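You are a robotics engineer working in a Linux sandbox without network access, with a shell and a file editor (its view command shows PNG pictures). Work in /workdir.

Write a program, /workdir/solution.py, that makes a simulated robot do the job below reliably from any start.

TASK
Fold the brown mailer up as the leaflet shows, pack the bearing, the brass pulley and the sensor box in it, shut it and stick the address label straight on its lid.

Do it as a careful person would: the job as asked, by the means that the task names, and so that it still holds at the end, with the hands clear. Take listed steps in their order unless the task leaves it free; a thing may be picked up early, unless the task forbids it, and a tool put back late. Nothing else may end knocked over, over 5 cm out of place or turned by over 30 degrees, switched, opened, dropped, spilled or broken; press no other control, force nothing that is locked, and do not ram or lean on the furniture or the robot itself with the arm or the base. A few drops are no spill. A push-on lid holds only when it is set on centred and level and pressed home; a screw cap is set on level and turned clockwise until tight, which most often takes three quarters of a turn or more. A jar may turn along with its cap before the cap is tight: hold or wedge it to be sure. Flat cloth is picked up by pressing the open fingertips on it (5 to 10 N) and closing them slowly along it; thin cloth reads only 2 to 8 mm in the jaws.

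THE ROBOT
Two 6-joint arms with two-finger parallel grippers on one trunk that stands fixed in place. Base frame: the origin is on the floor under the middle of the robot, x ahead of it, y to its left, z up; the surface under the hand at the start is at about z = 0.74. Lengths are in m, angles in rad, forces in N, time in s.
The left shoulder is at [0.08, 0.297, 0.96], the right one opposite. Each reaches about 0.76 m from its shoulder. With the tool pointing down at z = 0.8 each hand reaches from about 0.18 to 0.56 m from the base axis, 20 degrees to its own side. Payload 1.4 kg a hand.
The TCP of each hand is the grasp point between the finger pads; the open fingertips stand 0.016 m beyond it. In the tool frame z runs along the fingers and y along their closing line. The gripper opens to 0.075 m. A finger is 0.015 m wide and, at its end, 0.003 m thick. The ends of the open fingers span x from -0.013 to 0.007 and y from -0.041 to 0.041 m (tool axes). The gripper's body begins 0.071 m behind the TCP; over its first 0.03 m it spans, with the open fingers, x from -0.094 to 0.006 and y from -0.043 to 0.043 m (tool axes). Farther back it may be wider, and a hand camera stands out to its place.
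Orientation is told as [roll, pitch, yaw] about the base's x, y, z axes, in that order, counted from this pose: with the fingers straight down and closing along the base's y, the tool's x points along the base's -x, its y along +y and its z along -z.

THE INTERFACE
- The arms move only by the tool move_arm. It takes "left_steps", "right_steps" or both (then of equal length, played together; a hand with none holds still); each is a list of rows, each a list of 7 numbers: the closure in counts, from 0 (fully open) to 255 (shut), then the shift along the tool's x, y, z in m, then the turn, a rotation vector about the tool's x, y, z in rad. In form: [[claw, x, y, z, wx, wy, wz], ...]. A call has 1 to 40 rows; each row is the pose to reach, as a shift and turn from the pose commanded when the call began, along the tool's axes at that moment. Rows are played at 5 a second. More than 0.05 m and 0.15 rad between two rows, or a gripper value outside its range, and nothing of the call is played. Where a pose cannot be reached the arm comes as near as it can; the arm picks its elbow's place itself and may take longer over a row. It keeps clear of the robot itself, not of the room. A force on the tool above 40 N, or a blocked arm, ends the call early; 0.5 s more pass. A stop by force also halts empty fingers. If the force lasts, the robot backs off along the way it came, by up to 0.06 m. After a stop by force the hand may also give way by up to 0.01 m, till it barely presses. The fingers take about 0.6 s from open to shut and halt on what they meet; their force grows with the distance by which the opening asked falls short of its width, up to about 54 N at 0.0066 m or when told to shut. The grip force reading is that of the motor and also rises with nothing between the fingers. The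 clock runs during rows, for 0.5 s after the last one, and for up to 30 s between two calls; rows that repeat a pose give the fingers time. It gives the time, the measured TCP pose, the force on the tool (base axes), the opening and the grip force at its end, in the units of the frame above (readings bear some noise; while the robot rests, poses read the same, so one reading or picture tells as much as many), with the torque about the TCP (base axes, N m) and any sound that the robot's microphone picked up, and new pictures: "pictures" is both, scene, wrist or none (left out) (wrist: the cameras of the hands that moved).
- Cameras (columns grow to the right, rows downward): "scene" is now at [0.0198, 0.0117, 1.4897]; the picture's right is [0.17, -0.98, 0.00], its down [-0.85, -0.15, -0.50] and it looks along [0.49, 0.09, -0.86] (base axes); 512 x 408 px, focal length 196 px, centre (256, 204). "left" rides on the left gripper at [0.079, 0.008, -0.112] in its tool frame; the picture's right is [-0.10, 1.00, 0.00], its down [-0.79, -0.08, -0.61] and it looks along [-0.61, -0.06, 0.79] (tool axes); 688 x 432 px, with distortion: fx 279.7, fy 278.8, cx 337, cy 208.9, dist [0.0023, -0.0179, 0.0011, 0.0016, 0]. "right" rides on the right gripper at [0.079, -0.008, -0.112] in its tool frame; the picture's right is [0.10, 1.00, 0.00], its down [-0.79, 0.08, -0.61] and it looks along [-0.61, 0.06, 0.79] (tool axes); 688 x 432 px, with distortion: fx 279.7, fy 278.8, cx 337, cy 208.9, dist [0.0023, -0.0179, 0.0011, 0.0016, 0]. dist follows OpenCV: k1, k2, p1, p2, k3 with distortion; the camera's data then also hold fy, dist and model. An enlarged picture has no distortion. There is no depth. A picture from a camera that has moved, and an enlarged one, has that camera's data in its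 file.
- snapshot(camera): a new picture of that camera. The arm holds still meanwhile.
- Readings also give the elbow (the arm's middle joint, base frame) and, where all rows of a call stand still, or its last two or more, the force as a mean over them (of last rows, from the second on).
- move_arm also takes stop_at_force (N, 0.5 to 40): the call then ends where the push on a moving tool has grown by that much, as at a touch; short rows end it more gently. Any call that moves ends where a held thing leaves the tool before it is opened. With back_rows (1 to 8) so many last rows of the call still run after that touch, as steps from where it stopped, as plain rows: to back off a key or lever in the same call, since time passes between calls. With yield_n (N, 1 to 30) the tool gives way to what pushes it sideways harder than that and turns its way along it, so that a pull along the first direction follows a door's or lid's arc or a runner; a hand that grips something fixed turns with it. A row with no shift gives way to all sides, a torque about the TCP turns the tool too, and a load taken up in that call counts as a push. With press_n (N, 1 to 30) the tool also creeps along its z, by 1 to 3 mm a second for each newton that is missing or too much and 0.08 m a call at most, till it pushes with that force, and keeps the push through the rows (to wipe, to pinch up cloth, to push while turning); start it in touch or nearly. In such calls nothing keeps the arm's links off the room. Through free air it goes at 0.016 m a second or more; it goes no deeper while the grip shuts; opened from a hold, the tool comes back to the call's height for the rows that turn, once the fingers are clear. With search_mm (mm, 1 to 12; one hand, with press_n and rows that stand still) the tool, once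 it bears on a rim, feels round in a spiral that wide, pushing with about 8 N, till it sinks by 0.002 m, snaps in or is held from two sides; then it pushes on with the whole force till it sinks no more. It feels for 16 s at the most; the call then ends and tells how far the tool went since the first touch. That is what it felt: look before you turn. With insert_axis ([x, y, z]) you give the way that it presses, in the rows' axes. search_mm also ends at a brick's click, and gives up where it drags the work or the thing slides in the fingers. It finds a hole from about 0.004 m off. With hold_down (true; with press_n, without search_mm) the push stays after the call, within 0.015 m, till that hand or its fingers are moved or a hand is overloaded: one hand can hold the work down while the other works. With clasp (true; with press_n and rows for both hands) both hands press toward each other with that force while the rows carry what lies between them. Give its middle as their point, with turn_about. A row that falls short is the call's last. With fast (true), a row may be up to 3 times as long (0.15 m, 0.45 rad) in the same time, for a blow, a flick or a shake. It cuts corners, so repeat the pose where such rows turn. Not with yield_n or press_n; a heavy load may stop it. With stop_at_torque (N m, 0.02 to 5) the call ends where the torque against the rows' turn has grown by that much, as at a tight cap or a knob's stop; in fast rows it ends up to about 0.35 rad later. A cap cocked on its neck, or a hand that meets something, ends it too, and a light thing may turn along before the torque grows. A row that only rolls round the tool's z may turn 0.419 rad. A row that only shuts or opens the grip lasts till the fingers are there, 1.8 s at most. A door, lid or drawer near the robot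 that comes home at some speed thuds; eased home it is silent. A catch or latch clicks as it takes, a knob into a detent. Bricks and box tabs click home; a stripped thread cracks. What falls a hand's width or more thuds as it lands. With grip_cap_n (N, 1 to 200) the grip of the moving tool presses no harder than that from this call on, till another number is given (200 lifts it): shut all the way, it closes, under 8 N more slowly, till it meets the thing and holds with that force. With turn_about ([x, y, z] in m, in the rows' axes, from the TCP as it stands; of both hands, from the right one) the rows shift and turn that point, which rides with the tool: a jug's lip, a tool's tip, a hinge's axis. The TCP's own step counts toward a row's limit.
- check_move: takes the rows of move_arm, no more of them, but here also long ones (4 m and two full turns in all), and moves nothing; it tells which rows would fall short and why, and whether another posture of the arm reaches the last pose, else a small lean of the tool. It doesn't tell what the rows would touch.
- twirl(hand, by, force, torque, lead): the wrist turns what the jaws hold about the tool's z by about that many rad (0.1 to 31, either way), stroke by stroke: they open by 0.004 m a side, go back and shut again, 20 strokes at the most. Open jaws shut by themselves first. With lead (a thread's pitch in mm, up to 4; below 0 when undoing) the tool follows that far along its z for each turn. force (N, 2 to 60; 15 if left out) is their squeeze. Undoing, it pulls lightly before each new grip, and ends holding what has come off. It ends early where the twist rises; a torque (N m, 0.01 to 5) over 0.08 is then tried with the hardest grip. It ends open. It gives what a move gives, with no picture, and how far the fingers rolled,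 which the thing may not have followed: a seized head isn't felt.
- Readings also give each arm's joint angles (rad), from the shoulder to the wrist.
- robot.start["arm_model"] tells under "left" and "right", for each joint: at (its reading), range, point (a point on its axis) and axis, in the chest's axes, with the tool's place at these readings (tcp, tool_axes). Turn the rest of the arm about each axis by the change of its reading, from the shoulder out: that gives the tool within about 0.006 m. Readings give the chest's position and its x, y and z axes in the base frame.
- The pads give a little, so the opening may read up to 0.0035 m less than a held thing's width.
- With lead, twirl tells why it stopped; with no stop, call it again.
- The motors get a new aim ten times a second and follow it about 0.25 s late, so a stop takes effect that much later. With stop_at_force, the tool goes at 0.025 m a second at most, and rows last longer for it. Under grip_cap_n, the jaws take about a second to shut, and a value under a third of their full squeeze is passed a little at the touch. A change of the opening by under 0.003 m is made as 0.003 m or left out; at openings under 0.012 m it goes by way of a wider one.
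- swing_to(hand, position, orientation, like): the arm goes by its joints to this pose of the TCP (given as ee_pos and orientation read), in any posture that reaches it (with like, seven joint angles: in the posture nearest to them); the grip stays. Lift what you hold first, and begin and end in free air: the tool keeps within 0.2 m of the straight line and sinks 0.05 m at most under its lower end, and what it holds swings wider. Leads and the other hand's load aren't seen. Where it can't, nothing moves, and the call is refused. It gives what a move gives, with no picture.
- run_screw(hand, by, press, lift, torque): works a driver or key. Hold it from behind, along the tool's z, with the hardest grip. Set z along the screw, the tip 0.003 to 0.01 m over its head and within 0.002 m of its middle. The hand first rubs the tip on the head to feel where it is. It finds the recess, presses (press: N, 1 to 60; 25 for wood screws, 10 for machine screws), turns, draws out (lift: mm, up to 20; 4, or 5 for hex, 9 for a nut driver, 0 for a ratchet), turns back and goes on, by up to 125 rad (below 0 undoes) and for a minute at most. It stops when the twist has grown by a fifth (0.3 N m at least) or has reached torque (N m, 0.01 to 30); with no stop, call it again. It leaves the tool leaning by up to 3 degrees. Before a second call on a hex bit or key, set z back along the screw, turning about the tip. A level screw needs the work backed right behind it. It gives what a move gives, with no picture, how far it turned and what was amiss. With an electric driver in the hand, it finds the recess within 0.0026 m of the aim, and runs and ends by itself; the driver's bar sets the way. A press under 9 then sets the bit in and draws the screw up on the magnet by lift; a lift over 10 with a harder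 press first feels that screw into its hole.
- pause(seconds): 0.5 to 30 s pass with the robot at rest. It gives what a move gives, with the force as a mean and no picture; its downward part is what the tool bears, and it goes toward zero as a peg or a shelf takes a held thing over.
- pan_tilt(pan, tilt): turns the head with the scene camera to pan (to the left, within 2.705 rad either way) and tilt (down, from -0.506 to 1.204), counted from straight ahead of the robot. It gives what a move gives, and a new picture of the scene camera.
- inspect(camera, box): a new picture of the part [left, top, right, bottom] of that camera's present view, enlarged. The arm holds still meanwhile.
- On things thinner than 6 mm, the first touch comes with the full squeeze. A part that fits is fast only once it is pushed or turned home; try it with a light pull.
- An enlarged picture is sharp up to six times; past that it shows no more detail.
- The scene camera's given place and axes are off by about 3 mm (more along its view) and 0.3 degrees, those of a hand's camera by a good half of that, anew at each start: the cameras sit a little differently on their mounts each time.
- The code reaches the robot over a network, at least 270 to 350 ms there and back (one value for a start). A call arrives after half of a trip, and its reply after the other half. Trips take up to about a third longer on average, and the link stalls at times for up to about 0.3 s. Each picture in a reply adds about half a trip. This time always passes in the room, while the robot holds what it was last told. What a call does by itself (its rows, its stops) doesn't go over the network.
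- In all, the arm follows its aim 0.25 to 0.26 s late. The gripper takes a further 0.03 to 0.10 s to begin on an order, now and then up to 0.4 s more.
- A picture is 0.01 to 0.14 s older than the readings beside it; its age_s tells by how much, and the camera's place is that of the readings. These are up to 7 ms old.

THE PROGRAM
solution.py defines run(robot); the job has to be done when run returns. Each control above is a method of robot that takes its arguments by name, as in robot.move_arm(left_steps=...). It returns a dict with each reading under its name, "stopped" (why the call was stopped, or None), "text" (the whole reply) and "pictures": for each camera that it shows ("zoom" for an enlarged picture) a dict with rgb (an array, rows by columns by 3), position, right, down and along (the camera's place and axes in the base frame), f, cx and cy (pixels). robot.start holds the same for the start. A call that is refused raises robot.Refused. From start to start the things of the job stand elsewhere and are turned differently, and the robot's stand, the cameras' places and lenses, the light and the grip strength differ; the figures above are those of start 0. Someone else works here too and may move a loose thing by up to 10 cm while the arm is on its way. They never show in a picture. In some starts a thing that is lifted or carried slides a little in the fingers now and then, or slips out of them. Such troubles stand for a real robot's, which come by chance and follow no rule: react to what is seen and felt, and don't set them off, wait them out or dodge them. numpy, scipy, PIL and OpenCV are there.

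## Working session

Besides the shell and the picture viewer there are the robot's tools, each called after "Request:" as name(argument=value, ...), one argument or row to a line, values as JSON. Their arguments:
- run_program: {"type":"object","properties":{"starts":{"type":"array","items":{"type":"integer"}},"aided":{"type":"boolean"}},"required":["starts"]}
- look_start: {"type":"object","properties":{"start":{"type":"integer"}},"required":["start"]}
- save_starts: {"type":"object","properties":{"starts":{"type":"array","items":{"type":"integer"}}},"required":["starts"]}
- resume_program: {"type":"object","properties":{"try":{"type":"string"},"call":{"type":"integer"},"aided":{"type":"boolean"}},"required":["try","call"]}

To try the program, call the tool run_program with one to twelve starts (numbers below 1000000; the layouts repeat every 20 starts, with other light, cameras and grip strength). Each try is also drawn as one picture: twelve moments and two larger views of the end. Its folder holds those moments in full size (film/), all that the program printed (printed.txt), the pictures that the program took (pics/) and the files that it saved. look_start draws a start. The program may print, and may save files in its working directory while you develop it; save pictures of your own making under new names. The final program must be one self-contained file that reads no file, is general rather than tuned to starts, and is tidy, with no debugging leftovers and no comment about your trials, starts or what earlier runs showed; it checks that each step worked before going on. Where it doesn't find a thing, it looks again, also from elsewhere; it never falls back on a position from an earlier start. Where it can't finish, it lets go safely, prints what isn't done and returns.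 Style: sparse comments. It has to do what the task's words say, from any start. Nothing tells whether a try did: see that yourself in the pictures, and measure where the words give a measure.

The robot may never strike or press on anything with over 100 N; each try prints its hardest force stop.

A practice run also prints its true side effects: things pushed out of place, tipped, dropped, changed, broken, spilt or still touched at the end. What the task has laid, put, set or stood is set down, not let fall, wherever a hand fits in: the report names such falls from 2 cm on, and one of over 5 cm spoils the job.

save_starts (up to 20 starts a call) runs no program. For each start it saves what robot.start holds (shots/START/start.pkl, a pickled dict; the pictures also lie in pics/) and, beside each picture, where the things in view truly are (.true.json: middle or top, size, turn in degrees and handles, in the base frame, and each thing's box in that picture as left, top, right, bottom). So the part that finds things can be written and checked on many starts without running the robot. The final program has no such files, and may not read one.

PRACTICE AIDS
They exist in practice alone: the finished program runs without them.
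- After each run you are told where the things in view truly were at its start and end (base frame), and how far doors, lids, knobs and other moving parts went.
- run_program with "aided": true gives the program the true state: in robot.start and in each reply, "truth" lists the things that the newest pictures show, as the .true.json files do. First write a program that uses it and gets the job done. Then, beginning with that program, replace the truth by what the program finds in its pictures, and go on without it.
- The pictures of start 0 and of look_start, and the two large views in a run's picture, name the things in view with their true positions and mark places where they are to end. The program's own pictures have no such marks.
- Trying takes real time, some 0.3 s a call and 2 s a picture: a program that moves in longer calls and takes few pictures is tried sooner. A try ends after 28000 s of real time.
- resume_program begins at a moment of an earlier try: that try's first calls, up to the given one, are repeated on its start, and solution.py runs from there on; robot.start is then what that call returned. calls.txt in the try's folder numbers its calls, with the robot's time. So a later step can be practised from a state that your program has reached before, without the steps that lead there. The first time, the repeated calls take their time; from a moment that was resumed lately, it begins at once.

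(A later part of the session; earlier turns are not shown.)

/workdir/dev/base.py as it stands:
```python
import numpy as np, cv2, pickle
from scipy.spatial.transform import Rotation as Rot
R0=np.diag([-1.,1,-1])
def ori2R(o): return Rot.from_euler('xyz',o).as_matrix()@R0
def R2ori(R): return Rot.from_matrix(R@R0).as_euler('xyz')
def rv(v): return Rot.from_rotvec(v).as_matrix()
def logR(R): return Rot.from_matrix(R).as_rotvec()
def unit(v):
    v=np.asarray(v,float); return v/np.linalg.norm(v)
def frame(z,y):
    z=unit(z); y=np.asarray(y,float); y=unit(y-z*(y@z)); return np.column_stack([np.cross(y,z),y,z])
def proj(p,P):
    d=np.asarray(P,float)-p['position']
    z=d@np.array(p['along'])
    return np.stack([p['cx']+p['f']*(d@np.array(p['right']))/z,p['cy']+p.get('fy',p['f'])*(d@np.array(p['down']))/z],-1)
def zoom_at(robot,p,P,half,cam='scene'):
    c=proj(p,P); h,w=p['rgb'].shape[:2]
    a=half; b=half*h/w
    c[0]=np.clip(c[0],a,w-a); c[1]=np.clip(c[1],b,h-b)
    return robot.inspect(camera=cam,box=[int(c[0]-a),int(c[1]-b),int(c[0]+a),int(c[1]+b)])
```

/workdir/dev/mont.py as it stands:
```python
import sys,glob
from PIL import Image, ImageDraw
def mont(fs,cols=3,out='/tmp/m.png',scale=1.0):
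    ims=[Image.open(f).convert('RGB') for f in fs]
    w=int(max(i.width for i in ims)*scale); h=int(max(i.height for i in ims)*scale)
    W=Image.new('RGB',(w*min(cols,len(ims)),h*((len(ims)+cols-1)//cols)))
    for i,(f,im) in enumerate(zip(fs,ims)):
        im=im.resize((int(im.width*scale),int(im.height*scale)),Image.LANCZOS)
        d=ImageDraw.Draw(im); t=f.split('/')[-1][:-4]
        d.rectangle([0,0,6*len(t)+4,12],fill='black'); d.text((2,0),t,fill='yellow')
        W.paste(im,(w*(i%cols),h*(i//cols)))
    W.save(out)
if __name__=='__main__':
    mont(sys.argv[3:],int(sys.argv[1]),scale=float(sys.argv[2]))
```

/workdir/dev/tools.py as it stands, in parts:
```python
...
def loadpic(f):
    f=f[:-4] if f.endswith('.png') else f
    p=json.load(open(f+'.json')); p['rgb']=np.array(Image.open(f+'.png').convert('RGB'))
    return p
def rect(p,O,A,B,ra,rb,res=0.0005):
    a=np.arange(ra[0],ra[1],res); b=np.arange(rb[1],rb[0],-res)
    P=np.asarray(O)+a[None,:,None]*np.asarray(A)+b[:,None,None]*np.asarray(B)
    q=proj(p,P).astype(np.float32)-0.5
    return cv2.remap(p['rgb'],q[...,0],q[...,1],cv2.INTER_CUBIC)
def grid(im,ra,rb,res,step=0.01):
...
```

View /tmp/m.png

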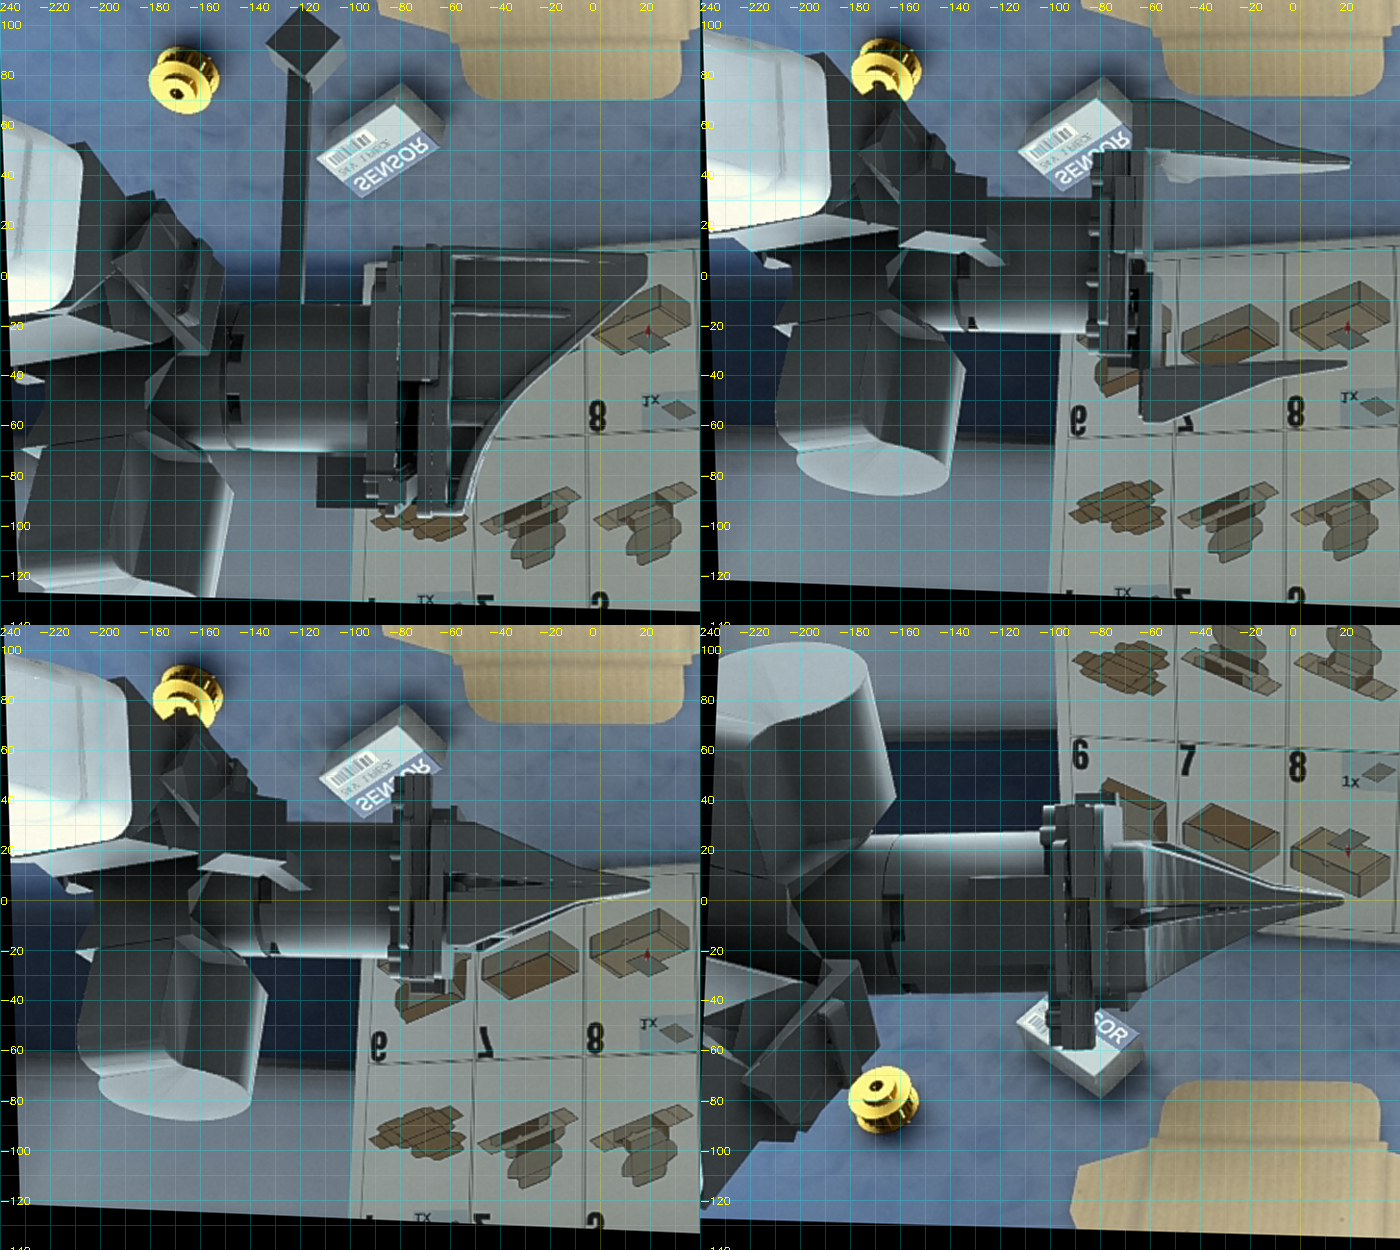

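```bash
cd /workdir && python3 - <<'EOF'
import sys; sys.path.insert(0,'/workdir/dev')
from tools import *
d='/workdir/runs/004_start0/pics/'
res=0.00033
a=np.radians(0.35)
U=np.array([np.sin(a),-np.cos(a),0]); V=np.array([np.cos(a),np.sin(a),0])
ra=(-0.22,0.22); rb=(-0.12,0.26)
acc=0;n=0
for f in ('004','005','006','007'):
    p=loadpic(d+f+'_zoom')
    im=rect(p,[0.3175,0.1203,0.7425],U,V,ra,rb,res).astype(float)
    m=cv2.erode((im.sum(2)>0).astype(np.uint8),np.ones((9,9)))[...,None]
    acc=acc+im*m;n=n+m
im=(acc/np.maximum(n,1)).astype(np.uint8)
Image.fromarray(grid(im,ra,rb,res)).save('/tmp/m.png')
m=(im[...,0].astype(int)-im[...,2]>8).astype(np.uint8)
cs,_=cv2.findContours(m,cv2.RETR_LIST,cv2.CHAIN_APPROX_NONE)
for c in cs:
    if cv2.contourArea(c)>300:
        c=cv2.approxPolyDP(c,2.2,True)[:,0]
        print([(round(float(ra[0]+x*res)*1000,1),round(float(rb[1]-y*res)*1000,1)) for x,y in c])
EOF
```

```text
[(82.9, 8.2), (85.6, 7.6), (86.2, 4.6), (86.2, -11.9), (84.9, -13.2), (81.9, -12.6), (81.3, -9.0), (81.6, 5.9)]
[(-81.4, 8.2), (-79.1, 6.9), (-78.8, -11.6), (-79.8, -13.2), (-83.1, -12.2), (-83.4, 4.9), (-83.1, 7.2)]
[(-199.2, 42.9), (-199.5, 7.9), (-201.8, 5.6), (-202.2, -9.3), (-199.5, -13.9), (-199.2, -48.2), (-197.6, -49.2), (-143.4, -52.2), (-141.5, -56.1), (-128.9, -56.8), (-132.2, -62.1), (-131.9, -89.5), (-106.5, -104.6), (-87.0, -106.0), (-83.7, -108.3), (-10.5, -108.3), (-7.5, -102.0), (-4.2, -98.7), (-0.2, -97.4), (7.0, -98.7), (11.0, -102.7), (13.6, -108.3), (87.6, -107.9), (91.2, -105.6), (108.7, -104.6), (133.1, -91.1), (134.8, -89.1), (135.1, -62.4), (131.4, -57.5), (132.1, -56.1), (144.6, -56.1), (146.6, -51.9), (200.8, -48.9), (202.4, -47.2), (202.4, -13.6), (205.0, -10.6), (205.4, -0.4), (205.0, 5.6), (202.4, 8.5), (201.7, 43.9), (146.6, 46.5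), (145.0, 47.8), (144.0, 51.1), (132.4, 51.8), (131.8, 53.4), (134.8, 57.4), (134.1, 85.4), (109.3, 99.6), (89.2, 100.9), (86.9, 103.6), (83.3, 105.2), (94.2, 110.5), (102.7, 117.8), (113.6, 131.6), (123.2, 148.5), (122.9, 181.1), (81.6, 196.0), (80.3, 197.3), (79.6, 202.9), (74.4, 205.6), (74.4, 227.0), (72.7, 236.6), (66.8, 245.2), (57.9, 249.8), (52.6, 250.8), (-46.4, 250.8), (-58.3, 248.8), (-64.6, 244.8), (-69.8, 237.6), (-71.5, 230.6), (-71.8, 204.6), (-76.8, 202.9), (-77.8, 196.6), (-115.7, 183.1), (-120.7, 180.1), (-120.7, 148.5), (-107.8, 127.0), (-98.9, 116.5), (-91.6, 110.5), (-79.1, 104.9), (-83.7, 103.6), (-87.3, 100.3), (-106.5, 99.3), (-131.6, 85.1), (-132.2, 57.7), (-128.3, 52.4), (-128.9, 51.1), (-141.1, 50.5), (-143.1, 46.2)]
```

View /tmp/m.png

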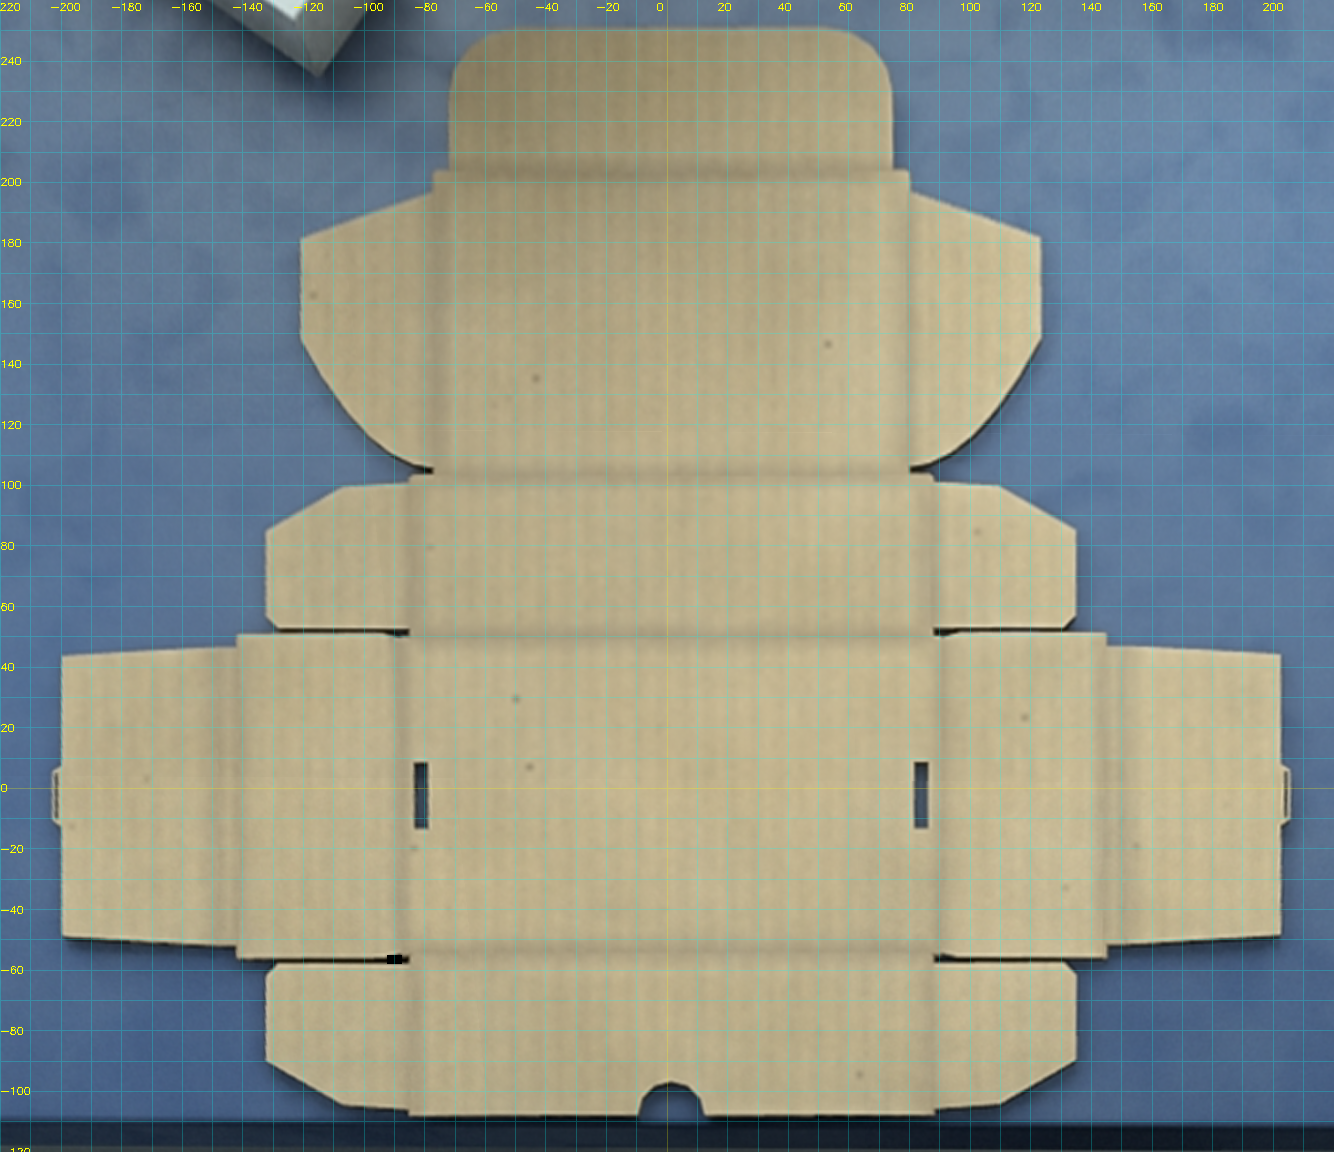

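```bash
cd /workdir && cat > dev/mot.py <<'EOF'
Z=np.array([0,0,1.])
class Bot:
    def __init__(s,robot):
        s.r=robot; s.last=robot.start
        s.cmd={h:s.meas(h) for h in ('left','right')}
        s.claw={h:int(round(255*(1-robot.start[h+'_finger_gap']/0.075))) for h in s.cmd}
        s.claw={h:min(255,max(0,v)) for h,v in s.claw.items()}
    def meas(s,h): return np.array(s.last[h+'_ee_pos']),ori2R(s.last[h+'_orientation'])
    def force(s,h): return np.array(s.last[h+'_ft_force'])
    def swing(s,h,p,R):
        s.last=s.r.swing_to(hand=h,position=[float(x) for x in p],orientation=[float(x) for x in R2ori(R)])
        s.cmd[h]=(np.array(p,float),R)
    def expand(s,h,way,step,ang):
        p,R=s.cmd[h]; c=s.claw[h]; out=[]
        for w in way:
            q,Q=np.array(w[0],float),w[1]; d=w[2] if len(w)>2 else c
            t=logR(R.T@Q)
            n=max(1,int(np.ceil(np.linalg.norm(q-p)/step-1e-6)),int(np.ceil(np.linalg.norm(t)/ang-1e-6)))
            out+=[(p+(q-p)*k/n,R@rv(t*k/n),int(round(c+(d-c)*k/n))) for k in range(1,n+1)]
            p,R,c=q,Q,d
        return out
    def move(s,step=0.03,ang=0.13,left=None,right=None,**kw):
        seq={h:s.expand(h,w,step,ang) for h,w in (('left',left),('right',right)) if w}
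        n=max(len(v) for v in seq.values())
        for v in seq.values(): v+=[v[-1]]*(n-len(v))
        for i in range(0,n,40):
            a={}
            for h,v in seq.items():
                p,R=s.cmd[h]
                a[h+'_steps']=[[c]+[float(x) for x in R.T@(q-p)]+[float(x) for x in logR(R.T@Q)] for q,Q,c in v[i:i+40]]
            s.last=s.r.move_arm(**a,**{'pictures':'none',**kw})
            for h,v in seq.items():
                q,Q,c=v[i:i+40][-1]; s.cmd[h]=(q,Q); s.claw[h]=c
                if s.last['stopped']: s.cmd[h]=s.meas(h)
            if s.last['stopped']: break
        return s.last
    def show(s,h,tag=''):
        p,R=s.meas(h); q,Q=s.cmd[h]
        print(tag,h,'p',np.round(p*1000,1),'err',np.round((p-q)*1000,1),'rot',np.round(np.degrees(logR(R@Q.T)),1),'F',s.force(h),'gap',s.last[h+'_finger_gap'],s.last['stopped'] or '')
def angles(r):
    ab=lambda n:''.join(w[0] for w in n.replace('brown mailer ','').split()) if n!='brown mailer lid' else 'lid'
    o=' '.join('%s=%d'%(ab(t['name']),round(t['now'])) for t in r.get('truth',[]) if 'now' in t)
    for t in r.get('truth',[]):
        if t['name']=='brown mailer': o+=' | %s yaw %s tilt %s'%(t['centre'],t['yaw'],t['tilt'])
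    return o
def look(b,P,half=55,tag=''):
    if not hasattr(b,'sp'): b.sp=b.r.snapshot(camera='scene')['pictures']['scene']
    r=zoom_at(b.r,b.sp,P,half)
    print('   ',tag,angles(r))
    return r
EOF
cat dev/base.py dev/mot.py > solution.py; cat >> solution.py <<'EOF'
def run(robot):
    b=Bot(robot)
    C=np.array([0.3175,0.1203,0.74]); U=np.array([0,-1.,0]); V=np.array([1.,0,0])
    W=lambda u,v,z:C+(U*u+V*v+Z*z)/1000
    b.swing('left',W(-215,0,100),R0)
    b.swing('right',W(20,0,100),R0)
    robot.pan_tilt(pan=0.3,tilt=1.15)
    b.move(left=[(W(-215,20,50),R0,255)],right=[(W(20,0,40),R0,255)])
    b.show('left');b.show('right')
    r=b.move(right=[(W(20,0,0),R0)],stop_at_force=6,step=0.004); b.show('right','touch'); print(r['text'].split('\n')[0:2])
    for i in range(3):
        p=b.cmd['right'][0]-Z*0.002
        b.move(right=[(p,R0)]*3); b.show('right')
    for z in (30,24,20,18,16,14,12):
        b.move(left=[(W(-215,20,z),R0)]*2); b.show('left',z)
    look(b,W(-150,0,0))
    for u in (-208,-204,-201,-198):
        b.move(left=[(W(u,20,14),R0)]*2); b.show('left',u)
    look(b,W(-150,0,0))
    for a in (10,20,30,45,60):
        rr=108; t=np.radians(a)
        b.move(left=[(W(-88-rr*np.cos(t),20,14+rr*np.sin(t)),R0)],step=0.005); b.show('left',a)
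        look(b,W(-150,0,0))
EOF
```

```text
(no output)
```

Request:
run_program(
  starts=[0],
  aided=true,
)

```text
start 0: the program ran to its end; ended at 39 s after 32 calls; force stops 0; side effects: none; picture: runs/005_start0/film.png
truly, at the start (base frame, m): brown mailer middle [0.318, 0.12, 0.741], turned -90.0 degrees; bearing middle [0.358, 0.442, 0.749], turned 113.0 degrees; brown mailer inside top [0.322, 0.12, 0.743], turned -90.0 degrees; brass pulley middle [0.543, 0.385, 0.753], turned -2.0 degrees; sensor box middle [0.594, 0.257, 0.753], turned -125.0 degrees; address label middle [0.51, -0.26, 0.815], turned -101.0 degrees; brown mailer right wall top middle [0.318, -0.025, 0.741], turned to -0.0 degrees (shut 90.0, open 0.0); brown mailer right inner wall middle [0.319, -0.054, 0.741], turned to -0.0 degrees (shut 90.0, open 0.0); brown mailer right outer wall middle [0.318, 0.005, 0.741], turned to -0.0 degrees (shut 90.0, open 0.0); brown mailer right front ear middle [0.242, 0.013, 0.741], turned to -0.0 degrees (shut 90.0, open 0.0); brown mailer right back ear middle [0.395, 0.014, 0.741], turned to 0.0 degrees (shut 90.0, open 0.0); brown mailer front wall middle [0.24, 0.12, 0.741], turned to 0.0 degrees (shut 90.0, open 0.0); brown mailer left wall top middle [0.317, 0.265, 0.741], turned to -0.0 degrees (shut 90.0, open 0.0); brown mailer left inner wall middle [0.317, 0.294, 0.741], turned to -0.0 degrees (shut 90.0, open 0.0); brown mailer left outer wall middle [0.317, 0.235, 0.741], turned to -0.0 degrees (shut 90.0, open 0.0); brown mailer back wall middle [0.396, 0.121, 0.741], turned to -0.0 degrees (shut 90.0, open 0.0)
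truly, at the end (base frame, m): brown mailer middle [0.318, 0.12, 0.741], turned -90.0 degrees; bearing middle [0.358, 0.442, 0.749], turned 113.0 degrees; brown mailer inside top [0.322, 0.12, 0.743], turned -90.0 degrees; brass pulley middle [0.543, 0.385, 0.753], turned -2.0 degrees; sensor box middle [0.594, 0.257, 0.753], turned -125.0 degrees; address label middle [0.51, -0.26, 0.815], turned -101.0 degrees; brown mailer right outer wall middle [0.318, 0.005, 0.741], turned to -0.0 degrees (shut 90.0, open 0.0); brown mailer back wall middle [0.396, 0.121, 0.741], turned to -0.0 degrees (shut 90.0, open 0.0); brown mailer front wall middle [0.24, 0.12, 0.741], turned to 0.0 degrees (shut 90.0, open 0.0); brown mailer right back ear middle [0.395, 0.014, 0.741], turned to 0.0 degrees (shut 90.0, open 0.0); brown mailer left wall top middle [0.317, 0.265, 0.741], turned to -0.0 degrees (shut 90.0, open 0.0); brown mailer left inner wall middle [0.317, 0.294, 0.741], turned to -0.0 degrees (shut 90.0, open 0.0); brown mailer left outer wall middle [0.317, 0.235, 0.741], turned to -0.0 degrees (shut 90.0, open 0.0); brown mailer right wall top middle [0.318, -0.025, 0.741], turned to -0.0 degrees (shut 90.0, open 0.0); brown mailer right front ear middle [0.242, 0.013, 0.741], turned to -0.0 degrees (shut 90.0, open 0.0); brown mailer left back ear middle [0.394, 0.228, 0.741], turned to 0.0 degrees (shut 90.0, open 0.0)
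truly, parts that move: brown mailer right wall top turns from 90 (shut) to 0 (open) degrees: -0 at the start, -0 to -0 on the way, -0 at the end; brown mailer right inner wall turns from 90 (shut) to 0 (open) degrees: -0 at the start, -0 to -0 on the way, -0 at the end; brown mailer right outer wall turns from 90 (shut) to 0 (open) degrees: -0 at the start, -0 to -0 on the way, -0 at the end; brown mailer right front ear turns from 90 (shut) to 0 (open) degrees: -0 at the start, -0 to -0 on the way, -0 at the end; brown mailer right back ear turns from 90 (shut) to 0 (open) degrees: 0 at the start, 0 to 0 on the way, 0 at the end; brown mailer front wall turns from 90 (shut) to 0 (open) degrees: 0 at the start, 0 to 0 on the way, 0 at the end; brown mailer left wall top turns from 90 (shut) to 0 (open) degrees: -0 at the start, -0 to -0 on the way, -0 at the end; brown mailer left inner wall turns from 90 (shut) to 0 (open) degrees: -0 at the start, -0 to -0 on the way, -0 at the end
8] gap 0.0 
 right p [317.6 100.4 776.7] err [0.  0.7 3.3] rot [0.1 0.  0.1] F [-0.2 -0.7  0.2] gap 0.0 
 right p [317.6 100.4 773.9] err [0.  0.7 2.5] rot [-0.   0.1  0.1] F [-0.6 -0.2  1.6] gap 0.0 
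30 left p [338.9 334.7 772.1] err [ 1.4 -0.6  2.1] rot [ 0.1 -0.3 -0.1] F [ 0.3 -0.1  0.9] gap 0.0 
24 left p [338.4 335.3 765.5] err [0.9 0.  1.5] rot [ 0.1 -0.2  0. ] F [-1.7 -0.2  1.4] gap 0.0 
20 left p [338.7 334.9 762.4] err [ 1.2 -0.4  2.4] rot [ 0.1 -0.2 -0.1] F [-0.3 -0.2  1. ] gap 0.0 
18 left p [339.  335.1 760.1] err [ 1.5 -0.2  2.1] rot [ 0.1 -0.2 -0.1] F [0.9 0.3 0.1] gap 0.0 
16 left p [338.1 335.2 757.4] err [ 0.6 -0.1  1.4] rot [ 0.1 -0.3 -0.1] F [-0.3 -0.6  2. ] gap 0.0 
14 left p [338.2 335.1 755.5] err [ 0.7 -0.2  1.5] rot [ 0.1 -0.2 -0.1] F [0.1 0.1 0.7] gap 0.0 
12 left p [338.2 335.  755.4] err [ 0.7 -0.3  3.4] rot [ 0.1 -0.2 -0.1] F [0.  0.1 1.6] gap 0.0 
     liw=0 lwt=0 row=0 bw=0 fw=0 rbe=0 low=0 rwt=0 rfe=0 lbe=0 | [0.318, 0.12, 0.741] yaw -90.0 tilt 0
-208 left p [338.8 329.2 755.5] err [1.3 0.9 1.5] rot [ 0.4 -0.2 -0.2] F [0.5 0.3 1. ] gap 0.0 
-204 left p [339.1 325.8 755.3] err [1.6 1.5 1.3] rot [ 0.6 -0.2 -0.3] F [-0.2  0.6  0.6] gap 0.0 
-201 left p [339.  323.4 755.2] err [1.5 2.1 1.2] rot [ 0.7 -0.2 -0.3] F [0.2 1.3 0.2] gap 0.0 
-198 left p [339.1 321.8 755.5] err [1.6 3.5 1.5] rot [ 1.  -0.2 -0.3] F [ 1.   1.7 -0.2] gap 0.0 
     liw=0 lwt=0 row=0 bw=0 low=0 fw=0 rbe=0 lbe=0 rwt=0 rfe=0 | [0.318, 0.12, 0.741] yaw -90.0 tilt 0
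10 left p [335.1 316.5 770.3] err [-2.4  1.8 -2.5] rot [ 0.9  0.5 -0.2] F [-1.1  1.  -2.7] gap 0.0 
     liw=0 lwt=0 row=0 bw=0 low=0 fw=0 rbe=0 lbe=0 rwt=0 rfe=0 | [0.318, 0.12, 0.741] yaw -90.0 tilt 0
20 left p [335.1 311.6 788.5] err [-2.4  1.8 -2.4] rot [ 0.9  0.4 -0.2] F [ 1.   0.4 -1.4] gap 0.0 
     liw=0 lwt=0 row=0 bw=0 low=0 fw=0 rbe=0 rwt=0 lbe=0 rfe=0 | [0.318, 0.12, 0.741] yaw -90.0 tilt 0
30 left p [334.5 303.6 806.5] err [-3.   1.8 -1.5] rot [ 0.9  0.4 -0.2] F [ 0.6  0.7 -0.5] gap 0.0 
     liw=0 lwt=0 row=0 bw=0 low=0 fw=0 rbe=0 rwt=0 rfe=0 lbe=0 | [0.318, 0.12, 0.741] yaw -90.0 tilt 0
45 left p [335.4 287.2 828.3] err [-2.1  2.5 -2.1] rot [ 0.8  0.4 -0.2] F [ 0.9  0.6 -1.9] gap 0.0 
     row=0 bw=0 liw=0 lwt=0 fw=0 rbe=0 low=0 rwt=0 rfe=0 lbe=0 | [0.318, 0.12, 0.741] yaw -90.0 tilt 0
60 left p [335.4 264.5 845.7] err [-2.1  2.2 -1.8] rot [ 0.8  0.4 -0.2] F [-0.3  1.3 -1.8] gap 0.0 
     row=0 bw=0 fw=0 rbe=0 lwt=0 liw=0 low=0 rwt=0 rfe=0 lbe=0 | [0.318, 0.12, 0.741] yaw -90.0 tilt 0
```

```bash
cd /workdir && head -9 runs/005_start0/printed.txt; python3 dev/mont.py 3 1 $(ls runs/005_start0/pics/*zoom.png | head -3)
```

```text
 left p [335.4 334.6 790.8] err [-2.1 -0.7  0.8] rot [ 0.1  0.5 -0.2] F [-3.8  0.6  0. ] gap 0.0 
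 right p [318.3 100.1 782.3] err [ 0.8 -0.2  2.3] rot [0.2 0.  0. ] F [0.5 0.5 0.7] gap 0.0 
touch right p [317.6  99.7 777.4] err [0. 0. 0.] rot [0. 0. 0.] F [-0.3 -1.4 -0.1] gap 0.0 stopped in row 3 (right hand): the force on the tool changed by as much as was asked; the commanded pose now lies on the row's line, as far along as the tool got
['time_s: 7.2', 'left_ee_pos: [0.3371, 0.3348, 0.7905]']
 right p [317.7 100.  777.2] err [0.1 0.3 1.8] rot [0.  0.1 0. ] F [ 0.  -0.9  0.8] gap 0.0 
 right p [317.6 100.4 776.7] err [0.  0.7 3.3] rot [0.1 0.  0.1] F [-0.2 -0.7  0.2] gap 0.0 
 right p [317.6 100.4 773.9] err [0.  0.7 2.5] rot [-0.   0.1  0.1] F [-0.6 -0.2  1.6] gap 0.0 
30 left p [338.9 334.7 772.1] err [ 1.4 -0.6  2.1] rot [ 0.1 -0.3 -0.1] F [ 0.3 -0.1  0.9] gap 0.0 
24 left p [338.4 335.3 765.5] err [0.9 0.  1.5] rot [ 0.1 -0.2  0. ] F [-1.7 -0.2  1.4] gap 0.0 
```

View /tmp/m.png

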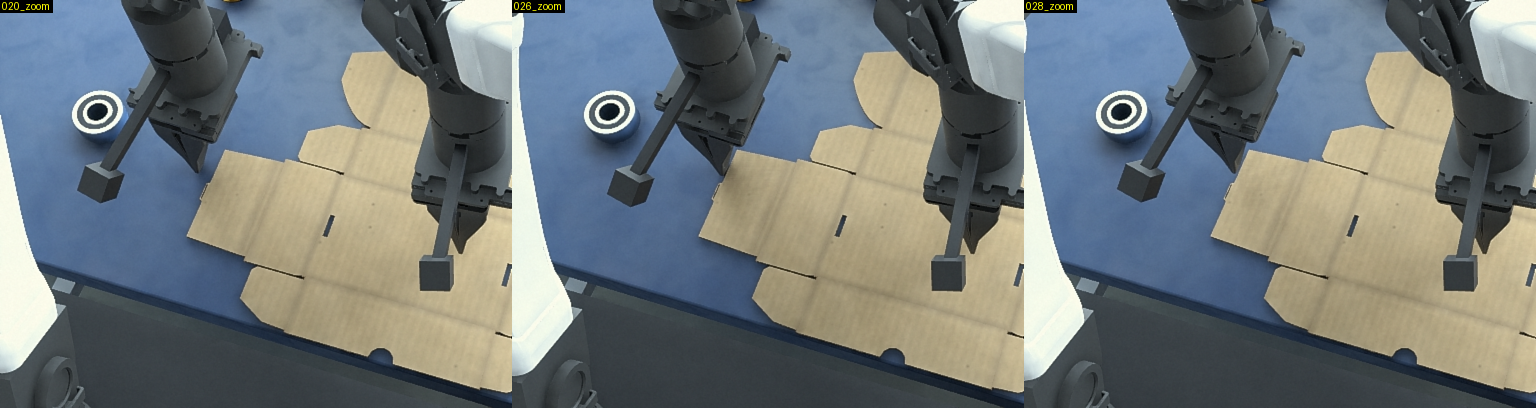

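```bash
cd /workdir && cat dev/base.py dev/mot.py > solution.py; cat >> solution.py <<'EOF'
def run(robot):
    b=Bot(robot)
    C=np.array([0.3175,0.1203,0.74]); U=np.array([0,-1.,0]); V=np.array([1.,0,0])
    W=lambda u,v,z:C+(U*u+V*v+Z*z)/1000
    b.swing('left',W(-215,0,100),R0)
    b.swing('right',W(20,0,100),R0)
    robot.pan_tilt(pan=0.3,tilt=1.15)
    b.move(left=[(W(-215,20,50),R0,255)],right=[(W(20,0,40),R0,255)])
    for z in (16,12,8,4,0):
        b.move(right=[(W(20,0,z),R0)]*3); b.show('right',z)
    for z in (20,12):
        b.move(left=[(W(-215,20,z),R0)]*2); b.show('left',z)
    for u in (-198,-194,-190,-186):
        b.move(left=[(W(u,20,12),R0)]*2); b.show('left',u)
    look(b,W(-150,0,0))
    for a in (10,20,30,45,60):
        rr=98; t=np.radians(a)
        b.move(left=[(W(-88-rr*np.cos(t),20,12+rr*np.sin(t)),R0)],step=0.005); b.show('left',a)
        look(b,W(-150,0,0))
EOF
```

```text
(no output)
```

Request:
run_program(
  starts=[0],
  aided=true,
)

```text
start 0: the program ran to its end; ended at 34 s after 27 calls; force stops 0; side effects: spares box is still touched; picture: runs/006_start0/film.png
truly, at the start (base frame, m): brown mailer middle [0.318, 0.12, 0.741], turned -90.0 degrees; bearing middle [0.358, 0.442, 0.749], turned 113.0 degrees; brown mailer inside top [0.322, 0.12, 0.743], turned -90.0 degrees; brass pulley middle [0.543, 0.385, 0.753], turned -2.0 degrees; sensor box middle [0.594, 0.257, 0.753], turned -125.0 degrees; address label middle [0.51, -0.26, 0.815], turned -101.0 degrees; brown mailer right wall top middle [0.318, -0.025, 0.741], turned to -0.0 degrees (shut 90.0, open 0.0); brown mailer right inner wall middle [0.319, -0.054, 0.741], turned to -0.0 degrees (shut 90.0, open 0.0); brown mailer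 right outer wall middle [0.318, 0.005, 0.741], turned to -0.0 degrees (shut 90.0, open 0.0); brown mailer right front ear middle [0.242, 0.013, 0.741], turned to -0.0 degrees (shut 90.0, open 0.0); brown mailer right back ear middle [0.395, 0.014, 0.741], turned to 0.0 degrees (shut 90.0, open 0.0); brown mailer front wall middle [0.24, 0.12, 0.741], turned to 0.0 degrees (shut 90.0, open 0.0); brown mailer left wall top middle [0.317, 0.265, 0.741], turned to -0.0 degrees (shut 90.0, open 0.0); brown mailer left inner wall middle [0.317, 0.294, 0.741], turned to -0.0 degrees (shut 90.0, open 0.0); brown mailer left outer wall middle [0.317, 0.235, 0.741], turned to -0.0 degrees (shut 90.0, open 0.0); brown mailer back wall middle [0.396, 0.121, 0.741], turned to -0.0 degrees (shut 90.0, open 0.0)
truly, at the end (base frame, m): brown mailer middle [0.318, 0.12, 0.741], turned -90.0 degrees; bearing middle [0.358, 0.442, 0.749], turned 113.0 degrees; brown mailer inside top [0.322, 0.12, 0.743], turned -90.0 degrees; brass pulley middle [0.543, 0.385, 0.753], turned -2.0 degrees; sensor box middle [0.594, 0.257, 0.753], turned -125.0 degrees; address label middle [0.51, -0.26, 0.815], turned -101.0 degrees; brown mailer right outer wall middle [0.318, 0.005, 0.741], turned to 0.0 degrees (shut 90.0, open 0.0); brown mailer back wall middle [0.396, 0.121, 0.741], turned to 0.0 degrees (shut 90.0, open 0.0); brown mailer left wall top middle [0.317, 0.265, 0.742], turned to -0.3 degrees (shut 90.0, open 0.0); brown mailer front wall middle [0.24, 0.12, 0.742], turned to 0.0 degrees (shut 90.0, open 0.0); brown mailer left outer wall middle [0.317, 0.235, 0.742], turned to 0.3 degrees (shut 90.0, open 0.0); brown mailer right back ear middle [0.395, 0.013, 0.742], turned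 to 0.0 degrees (shut 90.0, open 0.0); brown mailer left inner wall middle [0.317, 0.294, 0.742], turned to -0.3 degrees (shut 90.0, open 0.0); brown mailer right wall top middle [0.318, -0.025, 0.742], turned to -0.0 degrees (shut 90.0, open 0.0); brown mailer right front ear middle [0.242, 0.013, 0.742], turned to 0.0 degrees (shut 90.0, open 0.0); brown mailer left back ear middle [0.394, 0.228, 0.742], turned to 0.0 degrees (shut 90.0, open 0.0)
truly, parts that move: brown mailer right wall top turns from 90 (shut) to 0 (open) degrees: -0 at the start, -0 to -0 on the way, -0 at the end; brown mailer right inner wall turns from 90 (shut) to 0 (open) degrees: -0 at the start, -0 to -0 on the way, -0 at the end; brown mailer right outer wall turns from 90 (shut) to 0 (open) degrees: -0 at the start, -0 to -0 on the way, 0 at the end; brown mailer right front ear turns from 90 (shut) to 0 (open) degrees: -0 at the start, -0 to -0 on the way, 0 at the end; brown mailer right back ear turns from 90 (shut) to 0 (open) degrees: 0 at the start, 0 to 0 on the way, 0 at the end; brown mailer front wall turns from 90 (shut) to 0 (open) degrees: 0 at the start, 0 to 0 on the way, 0 at the end; brown mailer left wall top turns from 90 (shut) to 0 (open) degrees: -0 at the start, -0.3 to 7.6 on the way, -0.3 at the end; brown mailer left inner wall turns from 90 (shut) to 0 (open) degrees: -0 at the start, -0.3 to 6.9 on the way, -0.3 at the end
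16 right p [317.8  99.8 761.9] err [ 0.3 -0.5  5.9] rot [ 0.3 -0.2  0. ] F [-2.7 -2.3  2.3] gap 0.0 
12 right p [318.2 100.4 761.7] err [0.7 0.1 9.7] rot [ 0.4 -0.2  0. ] F [-1.6 -2.9  2.8] gap 0.0 
8 right p [318.1 100.8 761.4] err [ 0.6  0.5 13.4] rot [ 0.3 -0.1  0. ] F [-2.  -2.6  4.3] gap 0.0 
4 right p [317.8 100.9 760.9] err [ 0.3  0.6 16.9] rot [ 0.3 -0.1  0.1] F [-1.4 -3.2  5.2] gap 0.0 
0 right p [317.8 100.9 760.6] err [ 0.3  0.6 20.6] rot [ 0.3 -0.1  0. ] F [-1.4 -3.6  6.8] gap 0.0 
20 left p [337.6 335.2 760.2] err [ 0.1 -0.1  0.2] rot [ 0.1 -0.2 -0.1] F [0.6 0.3 0.1] gap 0.0 
12 left p [338.3 335.6 755. ] err [0.8 0.3 3. ] rot [ 0.1 -0.2 -0.1] F [0.6 0.6 4.2] gap 0.0 
-198 left p [338.6 329.  755.1] err [ 1.1 10.7  3.1] rot [ 2.1 -0.1 -0.3] F [0.2 2.4 2. ] gap 0.0 
-194 left p [338.8 326.  755.1] err [ 1.3 11.7  3.1] rot [ 2.6 -0.1 -0.4] F [1.2 2.4 2.4] gap 0.0 
-190 left p [339.1 323.1 755.2] err [ 1.6 12.8  3.2] rot [ 2.7 -0.2 -0.4] F [1.1 2.4 2.5] gap 0.0 
-186 left p [339.  320.9 754.9] err [ 1.5 14.6  2.9] rot [ 3.1 -0.2 -0.5] F [1.2 3.3 2.1] gap 0.0 
     liw=0 lwt=0 row=0 bw=0 low=0 fw=0 rbe=0 rwt=0 lbe=0 rfe=0 | [0.318, 0.12, 0.741] yaw -90.0 tilt 0
10 left p [338.4 318.  766.7] err [ 0.9 13.2 -2.3] rot [ 2.7 -0.3 -0.2] F [ 0.5  3.1 -2.3] gap 0.0 
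     liw=2 lwt=3 row=0 bw=0 low=3 fw=0 rbe=0 rwt=0 lbe=0 rfe=0 | [0.318, 0.12, 0.741] yaw -90.0 tilt 0
20 left p [338.6 313.6 784.4] err [ 1.1 13.2 -1.1] rot [ 2.7 -0.5 -0.2] F [ 0.3  4.3 -1.2] gap 0.0 
     liw=7 lwt=8 row=0 bw=0 low=8 fw=0 rbe=0 rwt=0 rfe=0 lbe=0 | [0.318, 0.12, 0.741] yaw -90.0 tilt 0
30 left p [335.1 295.8 798. ] err [-2.4  2.6 -3. ] rot [ 0.7  0.4 -0.1] F [ 0.8  2.  -2. ] gap 0.0 
     liw=0 lwt=0 row=0 bw=0 low=0 fw=0 rbe=0 lbe=0 rwt=0 rfe=0 | [0.318, 0.12, 0.741] yaw -90.0 tilt 0
45 left p [336.2 280.7 818.7] err [-1.3  3.1 -2.6] rot [ 0.6  0.3 -0.1] F [ 0.3 -0.1 -1. ] gap 0.0 
     row=0 liw=0 bw=0 lwt=0 low=0 fw=0 rbe=0 rwt=0 lbe=0 rfe=0 | [0.318, 0.12, 0.741] yaw -90.0 tilt 0
60 left p [335.7 261.  833.8] err [-1.8  3.7 -3.1] rot [ 0.6  0.3 -0.1] F [-0.2  0.2 -1.7] gap 0.0 
     row=0 bw=0 lwt=0 fw=0 low=0 rbe=0 liw=0 rwt=0 rfe=0 lbe=0 | [0.318, 0.12, 0.741] yaw -90.0 tilt 0
```

```bash
cd /workdir && cat dev/base.py dev/mot.py > solution.py; cat >> solution.py <<'EOF'
def run(robot):
    b=Bot(robot)
    C=np.array([0.3175,0.1203,0.74]); U=np.array([0,-1.,0]); V=np.array([1.,0,0])
    W=lambda u,v,z:C+(U*u+V*v+Z*z)/1000
    def T(u,v,z,t):
        t=np.radians(t); R=frame(V*np.sin(t)-Z*np.cos(t),V*np.cos(t)+Z*np.sin(t))
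        return W(u,v,z)-R[:,2]*0.016,R
    b.swing('left',*T(-50,-140,100,30))
    b.swing('right',W(70,30,100),R0)
    robot.pan_tilt(pan=0.3,tilt=1.15)
    b.move(left=[T(-50,-140,40,30)+(255,)],right=[(W(70,30,40),R0,255)])
    b.move(right=[(W(70,30,0),R0)],step=0.01); b.show('right')
    b.move(right=[(W(70,0,0),R0)],step=0.005); b.show('right')
    r=look(b,W(0,-30,0))
    m=[t for t in r['truth'] if t['name']=='brown mailer'][0]
    C=np.array(m['centre'][:2]+[0.74])
    arc=lambda a,r=35:(-51.5-r*np.cos(np.radians(a))-3*np.sin(np.radians(a)),1.4+r*np.sin(np.radians(a))-3*np.cos(np.radians(a)))
    b.move(left=[T(-50,-140,-15,40),T(-50,-100,-12,40)],step=0.01); b.show('left')
    look(b,W(0,-30,0))
    b.move(left=[T(-50,-98,12,40),T(-50,*arc(30),40)],step=0.01)
    a0=30
    for a in (30,50,70,90,110,130,150):
        b.move(left=[T(-50,*arc(x),40) for x in range(a0,a+1,10)]+[T(-50,*arc(a),40)],step=0.01); b.show('left',a)
        look(b,W(0,-30,0),tag='held')
        a0=max(20,a-70)
        b.move(left=[T(-50,*arc(x),40) for x in range(a,a0-1,-10)]+[T(-50,*arc(a0),40)],step=0.01)
        look(b,W(0,-30,0),tag='free %d'%a0)
    robot.pause(seconds=20)
    look(b,W(0,-30,0),tag='later')
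EOF
```

```text
(no output)
```

Request:
run_program(
  starts=[0],
  aided=true,
)

```text
start 0: the program crashed; ended at 0 s after 1 calls; force stops 0; side effects: none; picture: runs/007_start0/film.png
truly, at the start (base frame, m): brown mailer middle [0.318, 0.12, 0.741], turned -90.0 degrees; bearing middle [0.358, 0.442, 0.749], turned 113.0 degrees; brown mailer inside top [0.322, 0.12, 0.743], turned -90.0 degrees; brass pulley middle [0.543, 0.385, 0.753], turned -2.0 degrees; sensor box middle [0.594, 0.257, 0.753], turned -125.0 degrees; address label middle [0.51, -0.26, 0.815], turned -101.0 degrees; brown mailer right wall top middle [0.318, -0.025, 0.741], turned to -0.0 degrees (shut 90.0, open 0.0); brown mailer right inner wall middle [0.319, -0.054, 0.741], turned to -0.0 degrees (shut 90.0, open 0.0); brown mailer right outer wall middle [0.318, 0.005, 0.741], turned to -0.0 degrees (shut 90.0, open 0.0); brown mailer right front ear middle [0.242, 0.013, 0.741], turned to -0.0 degrees (shut 90.0, open 0.0); brown mailer right back ear middle [0.395, 0.014, 0.741], turned to 0.0 degrees (shut 90.0, open 0.0); brown mailer front wall middle [0.24, 0.12, 0.741], turned to 0.0 degrees (shut 90.0, open 0.0); brown mailer left wall top middle [0.317, 0.265, 0.741], turned to -0.0 degrees (shut 90.0, open 0.0); brown mailer left inner wall middle [0.317, 0.294, 0.741], turned to -0.0 degrees (shut 90.0, open 0.0); brown mailer left outer wall middle [0.317, 0.235, 0.741], turned to -0.0 degrees (shut 90.0, open 0.0); brown mailer back wall middle [0.396, 0.121, 0.741], turned to -0.0 degrees (shut 90.0, open 0.0)
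truly, at the end (base frame, m): brown mailer middle [0.318, 0.12, 0.741], turned -90.0 degrees; bearing middle [0.358, 0.442, 0.749], turned 113.0 degrees; brown mailer inside top [0.322, 0.12, 0.743], turned -90.0 degrees; brass pulley middle [0.543, 0.385, 0.753], turned -2.0 degrees; sensor box middle [0.594, 0.257, 0.753], turned -125.0 degrees; address label middle [0.51, -0.26, 0.815], turned -101.0 degrees; brown mailer right wall top middle [0.318, -0.025, 0.741], turned to -0.0 degrees (shut 90.0, open 0.0); brown mailer right inner wall middle [0.319, -0.054, 0.741], turned to -0.0 degrees (shut 90.0, open 0.0); brown mailer right outer wall middle [0.318, 0.005, 0.741], turned to -0.0 degrees (shut 90.0, open 0.0); brown mailer right front ear middle [0.242, 0.013, 0.741], turned to -0.0 degrees (shut 90.0, open 0.0); brown mailer right back ear middle [0.395, 0.014, 0.741], turned to 0.0 degrees (shut 90.0, open 0.0); brown mailer front wall middle [0.24, 0.12, 0.741], turned to 0.0 degrees (shut 90.0, open 0.0); brown mailer left wall top middle [0.317, 0.265, 0.741], turned to -0.0 degrees (shut 90.0, open 0.0); brown mailer left outer wall middle [0.317, 0.235, 0.741], turned to -0.0 degrees (shut 90.0, open 0.0); brown mailer left inner wall middle [0.317, 0.294, 0.741], turned to -0.0 degrees (shut 90.0, open 0.0); brown mailer back wall middle [0.396, 0.121, 0.741], turned to -0.0 degrees (shut 90.0, open 0.0)
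truly, parts that move: brown mailer right wall top turns from 90 (shut) to 0 (open) degrees: -0 at the start, -0 to -0 on the way, -0 at the end; brown mailer right inner wall turns from 90 (shut) to 0 (open) degrees: -0 at the start, -0 to -0 on the way, -0 at the end; brown mailer right outer wall turns from 90 (shut) to 0 (open) degrees: -0 at the start, -0 to -0 on the way, -0 at the end; brown mailer right front ear turns from 90 (shut) to 0 (open) degrees: -0 at the start, -0 to -0 on the way, -0 at the end; brown mailer right back ear turns from 90 (shut) to 0 (open) degrees: 0 at the start, 0 to 0 on the way, 0 at the end; brown mailer front wall turns from 90 (shut) to 0 (open) degrees: 0 at the start, 0 to 0 on the way, 0 at the end; brown mailer left wall top turns from 90 (shut) to 0 (open) degrees: -0 at the start, -0 to -0 on the way, -0 at the end; brown mailer left inner wall turns from 90 (shut) to 0 (open) degrees: -0 at the start, -0 to -0 on the way, -0 at the end
Traceback (most recent call last):
  File "solution.py", line 78, in run
    b.swing('left',*T(-50,-140,100,30))
    ~~~~~~~^^^^^^^^^^^^^^^^^^^^^^^^^^^^
  File "solution.py", line 31, in swing
    s.last=s.r.swing_to(hand=h,position=[float(x) for x in p],orientation=[float(x) for x in R2ori(R)])
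           ~~~~~~~~~~~~^^^^^^^^^^^^^^^^^^^^^^^^^^^^^^^^^^^^^^^^^^^^^^^^^^^^^^^^^^^^^^^^^^^^^^^^^^^^^^^^
Refused: it found no way there; nothing moved
```

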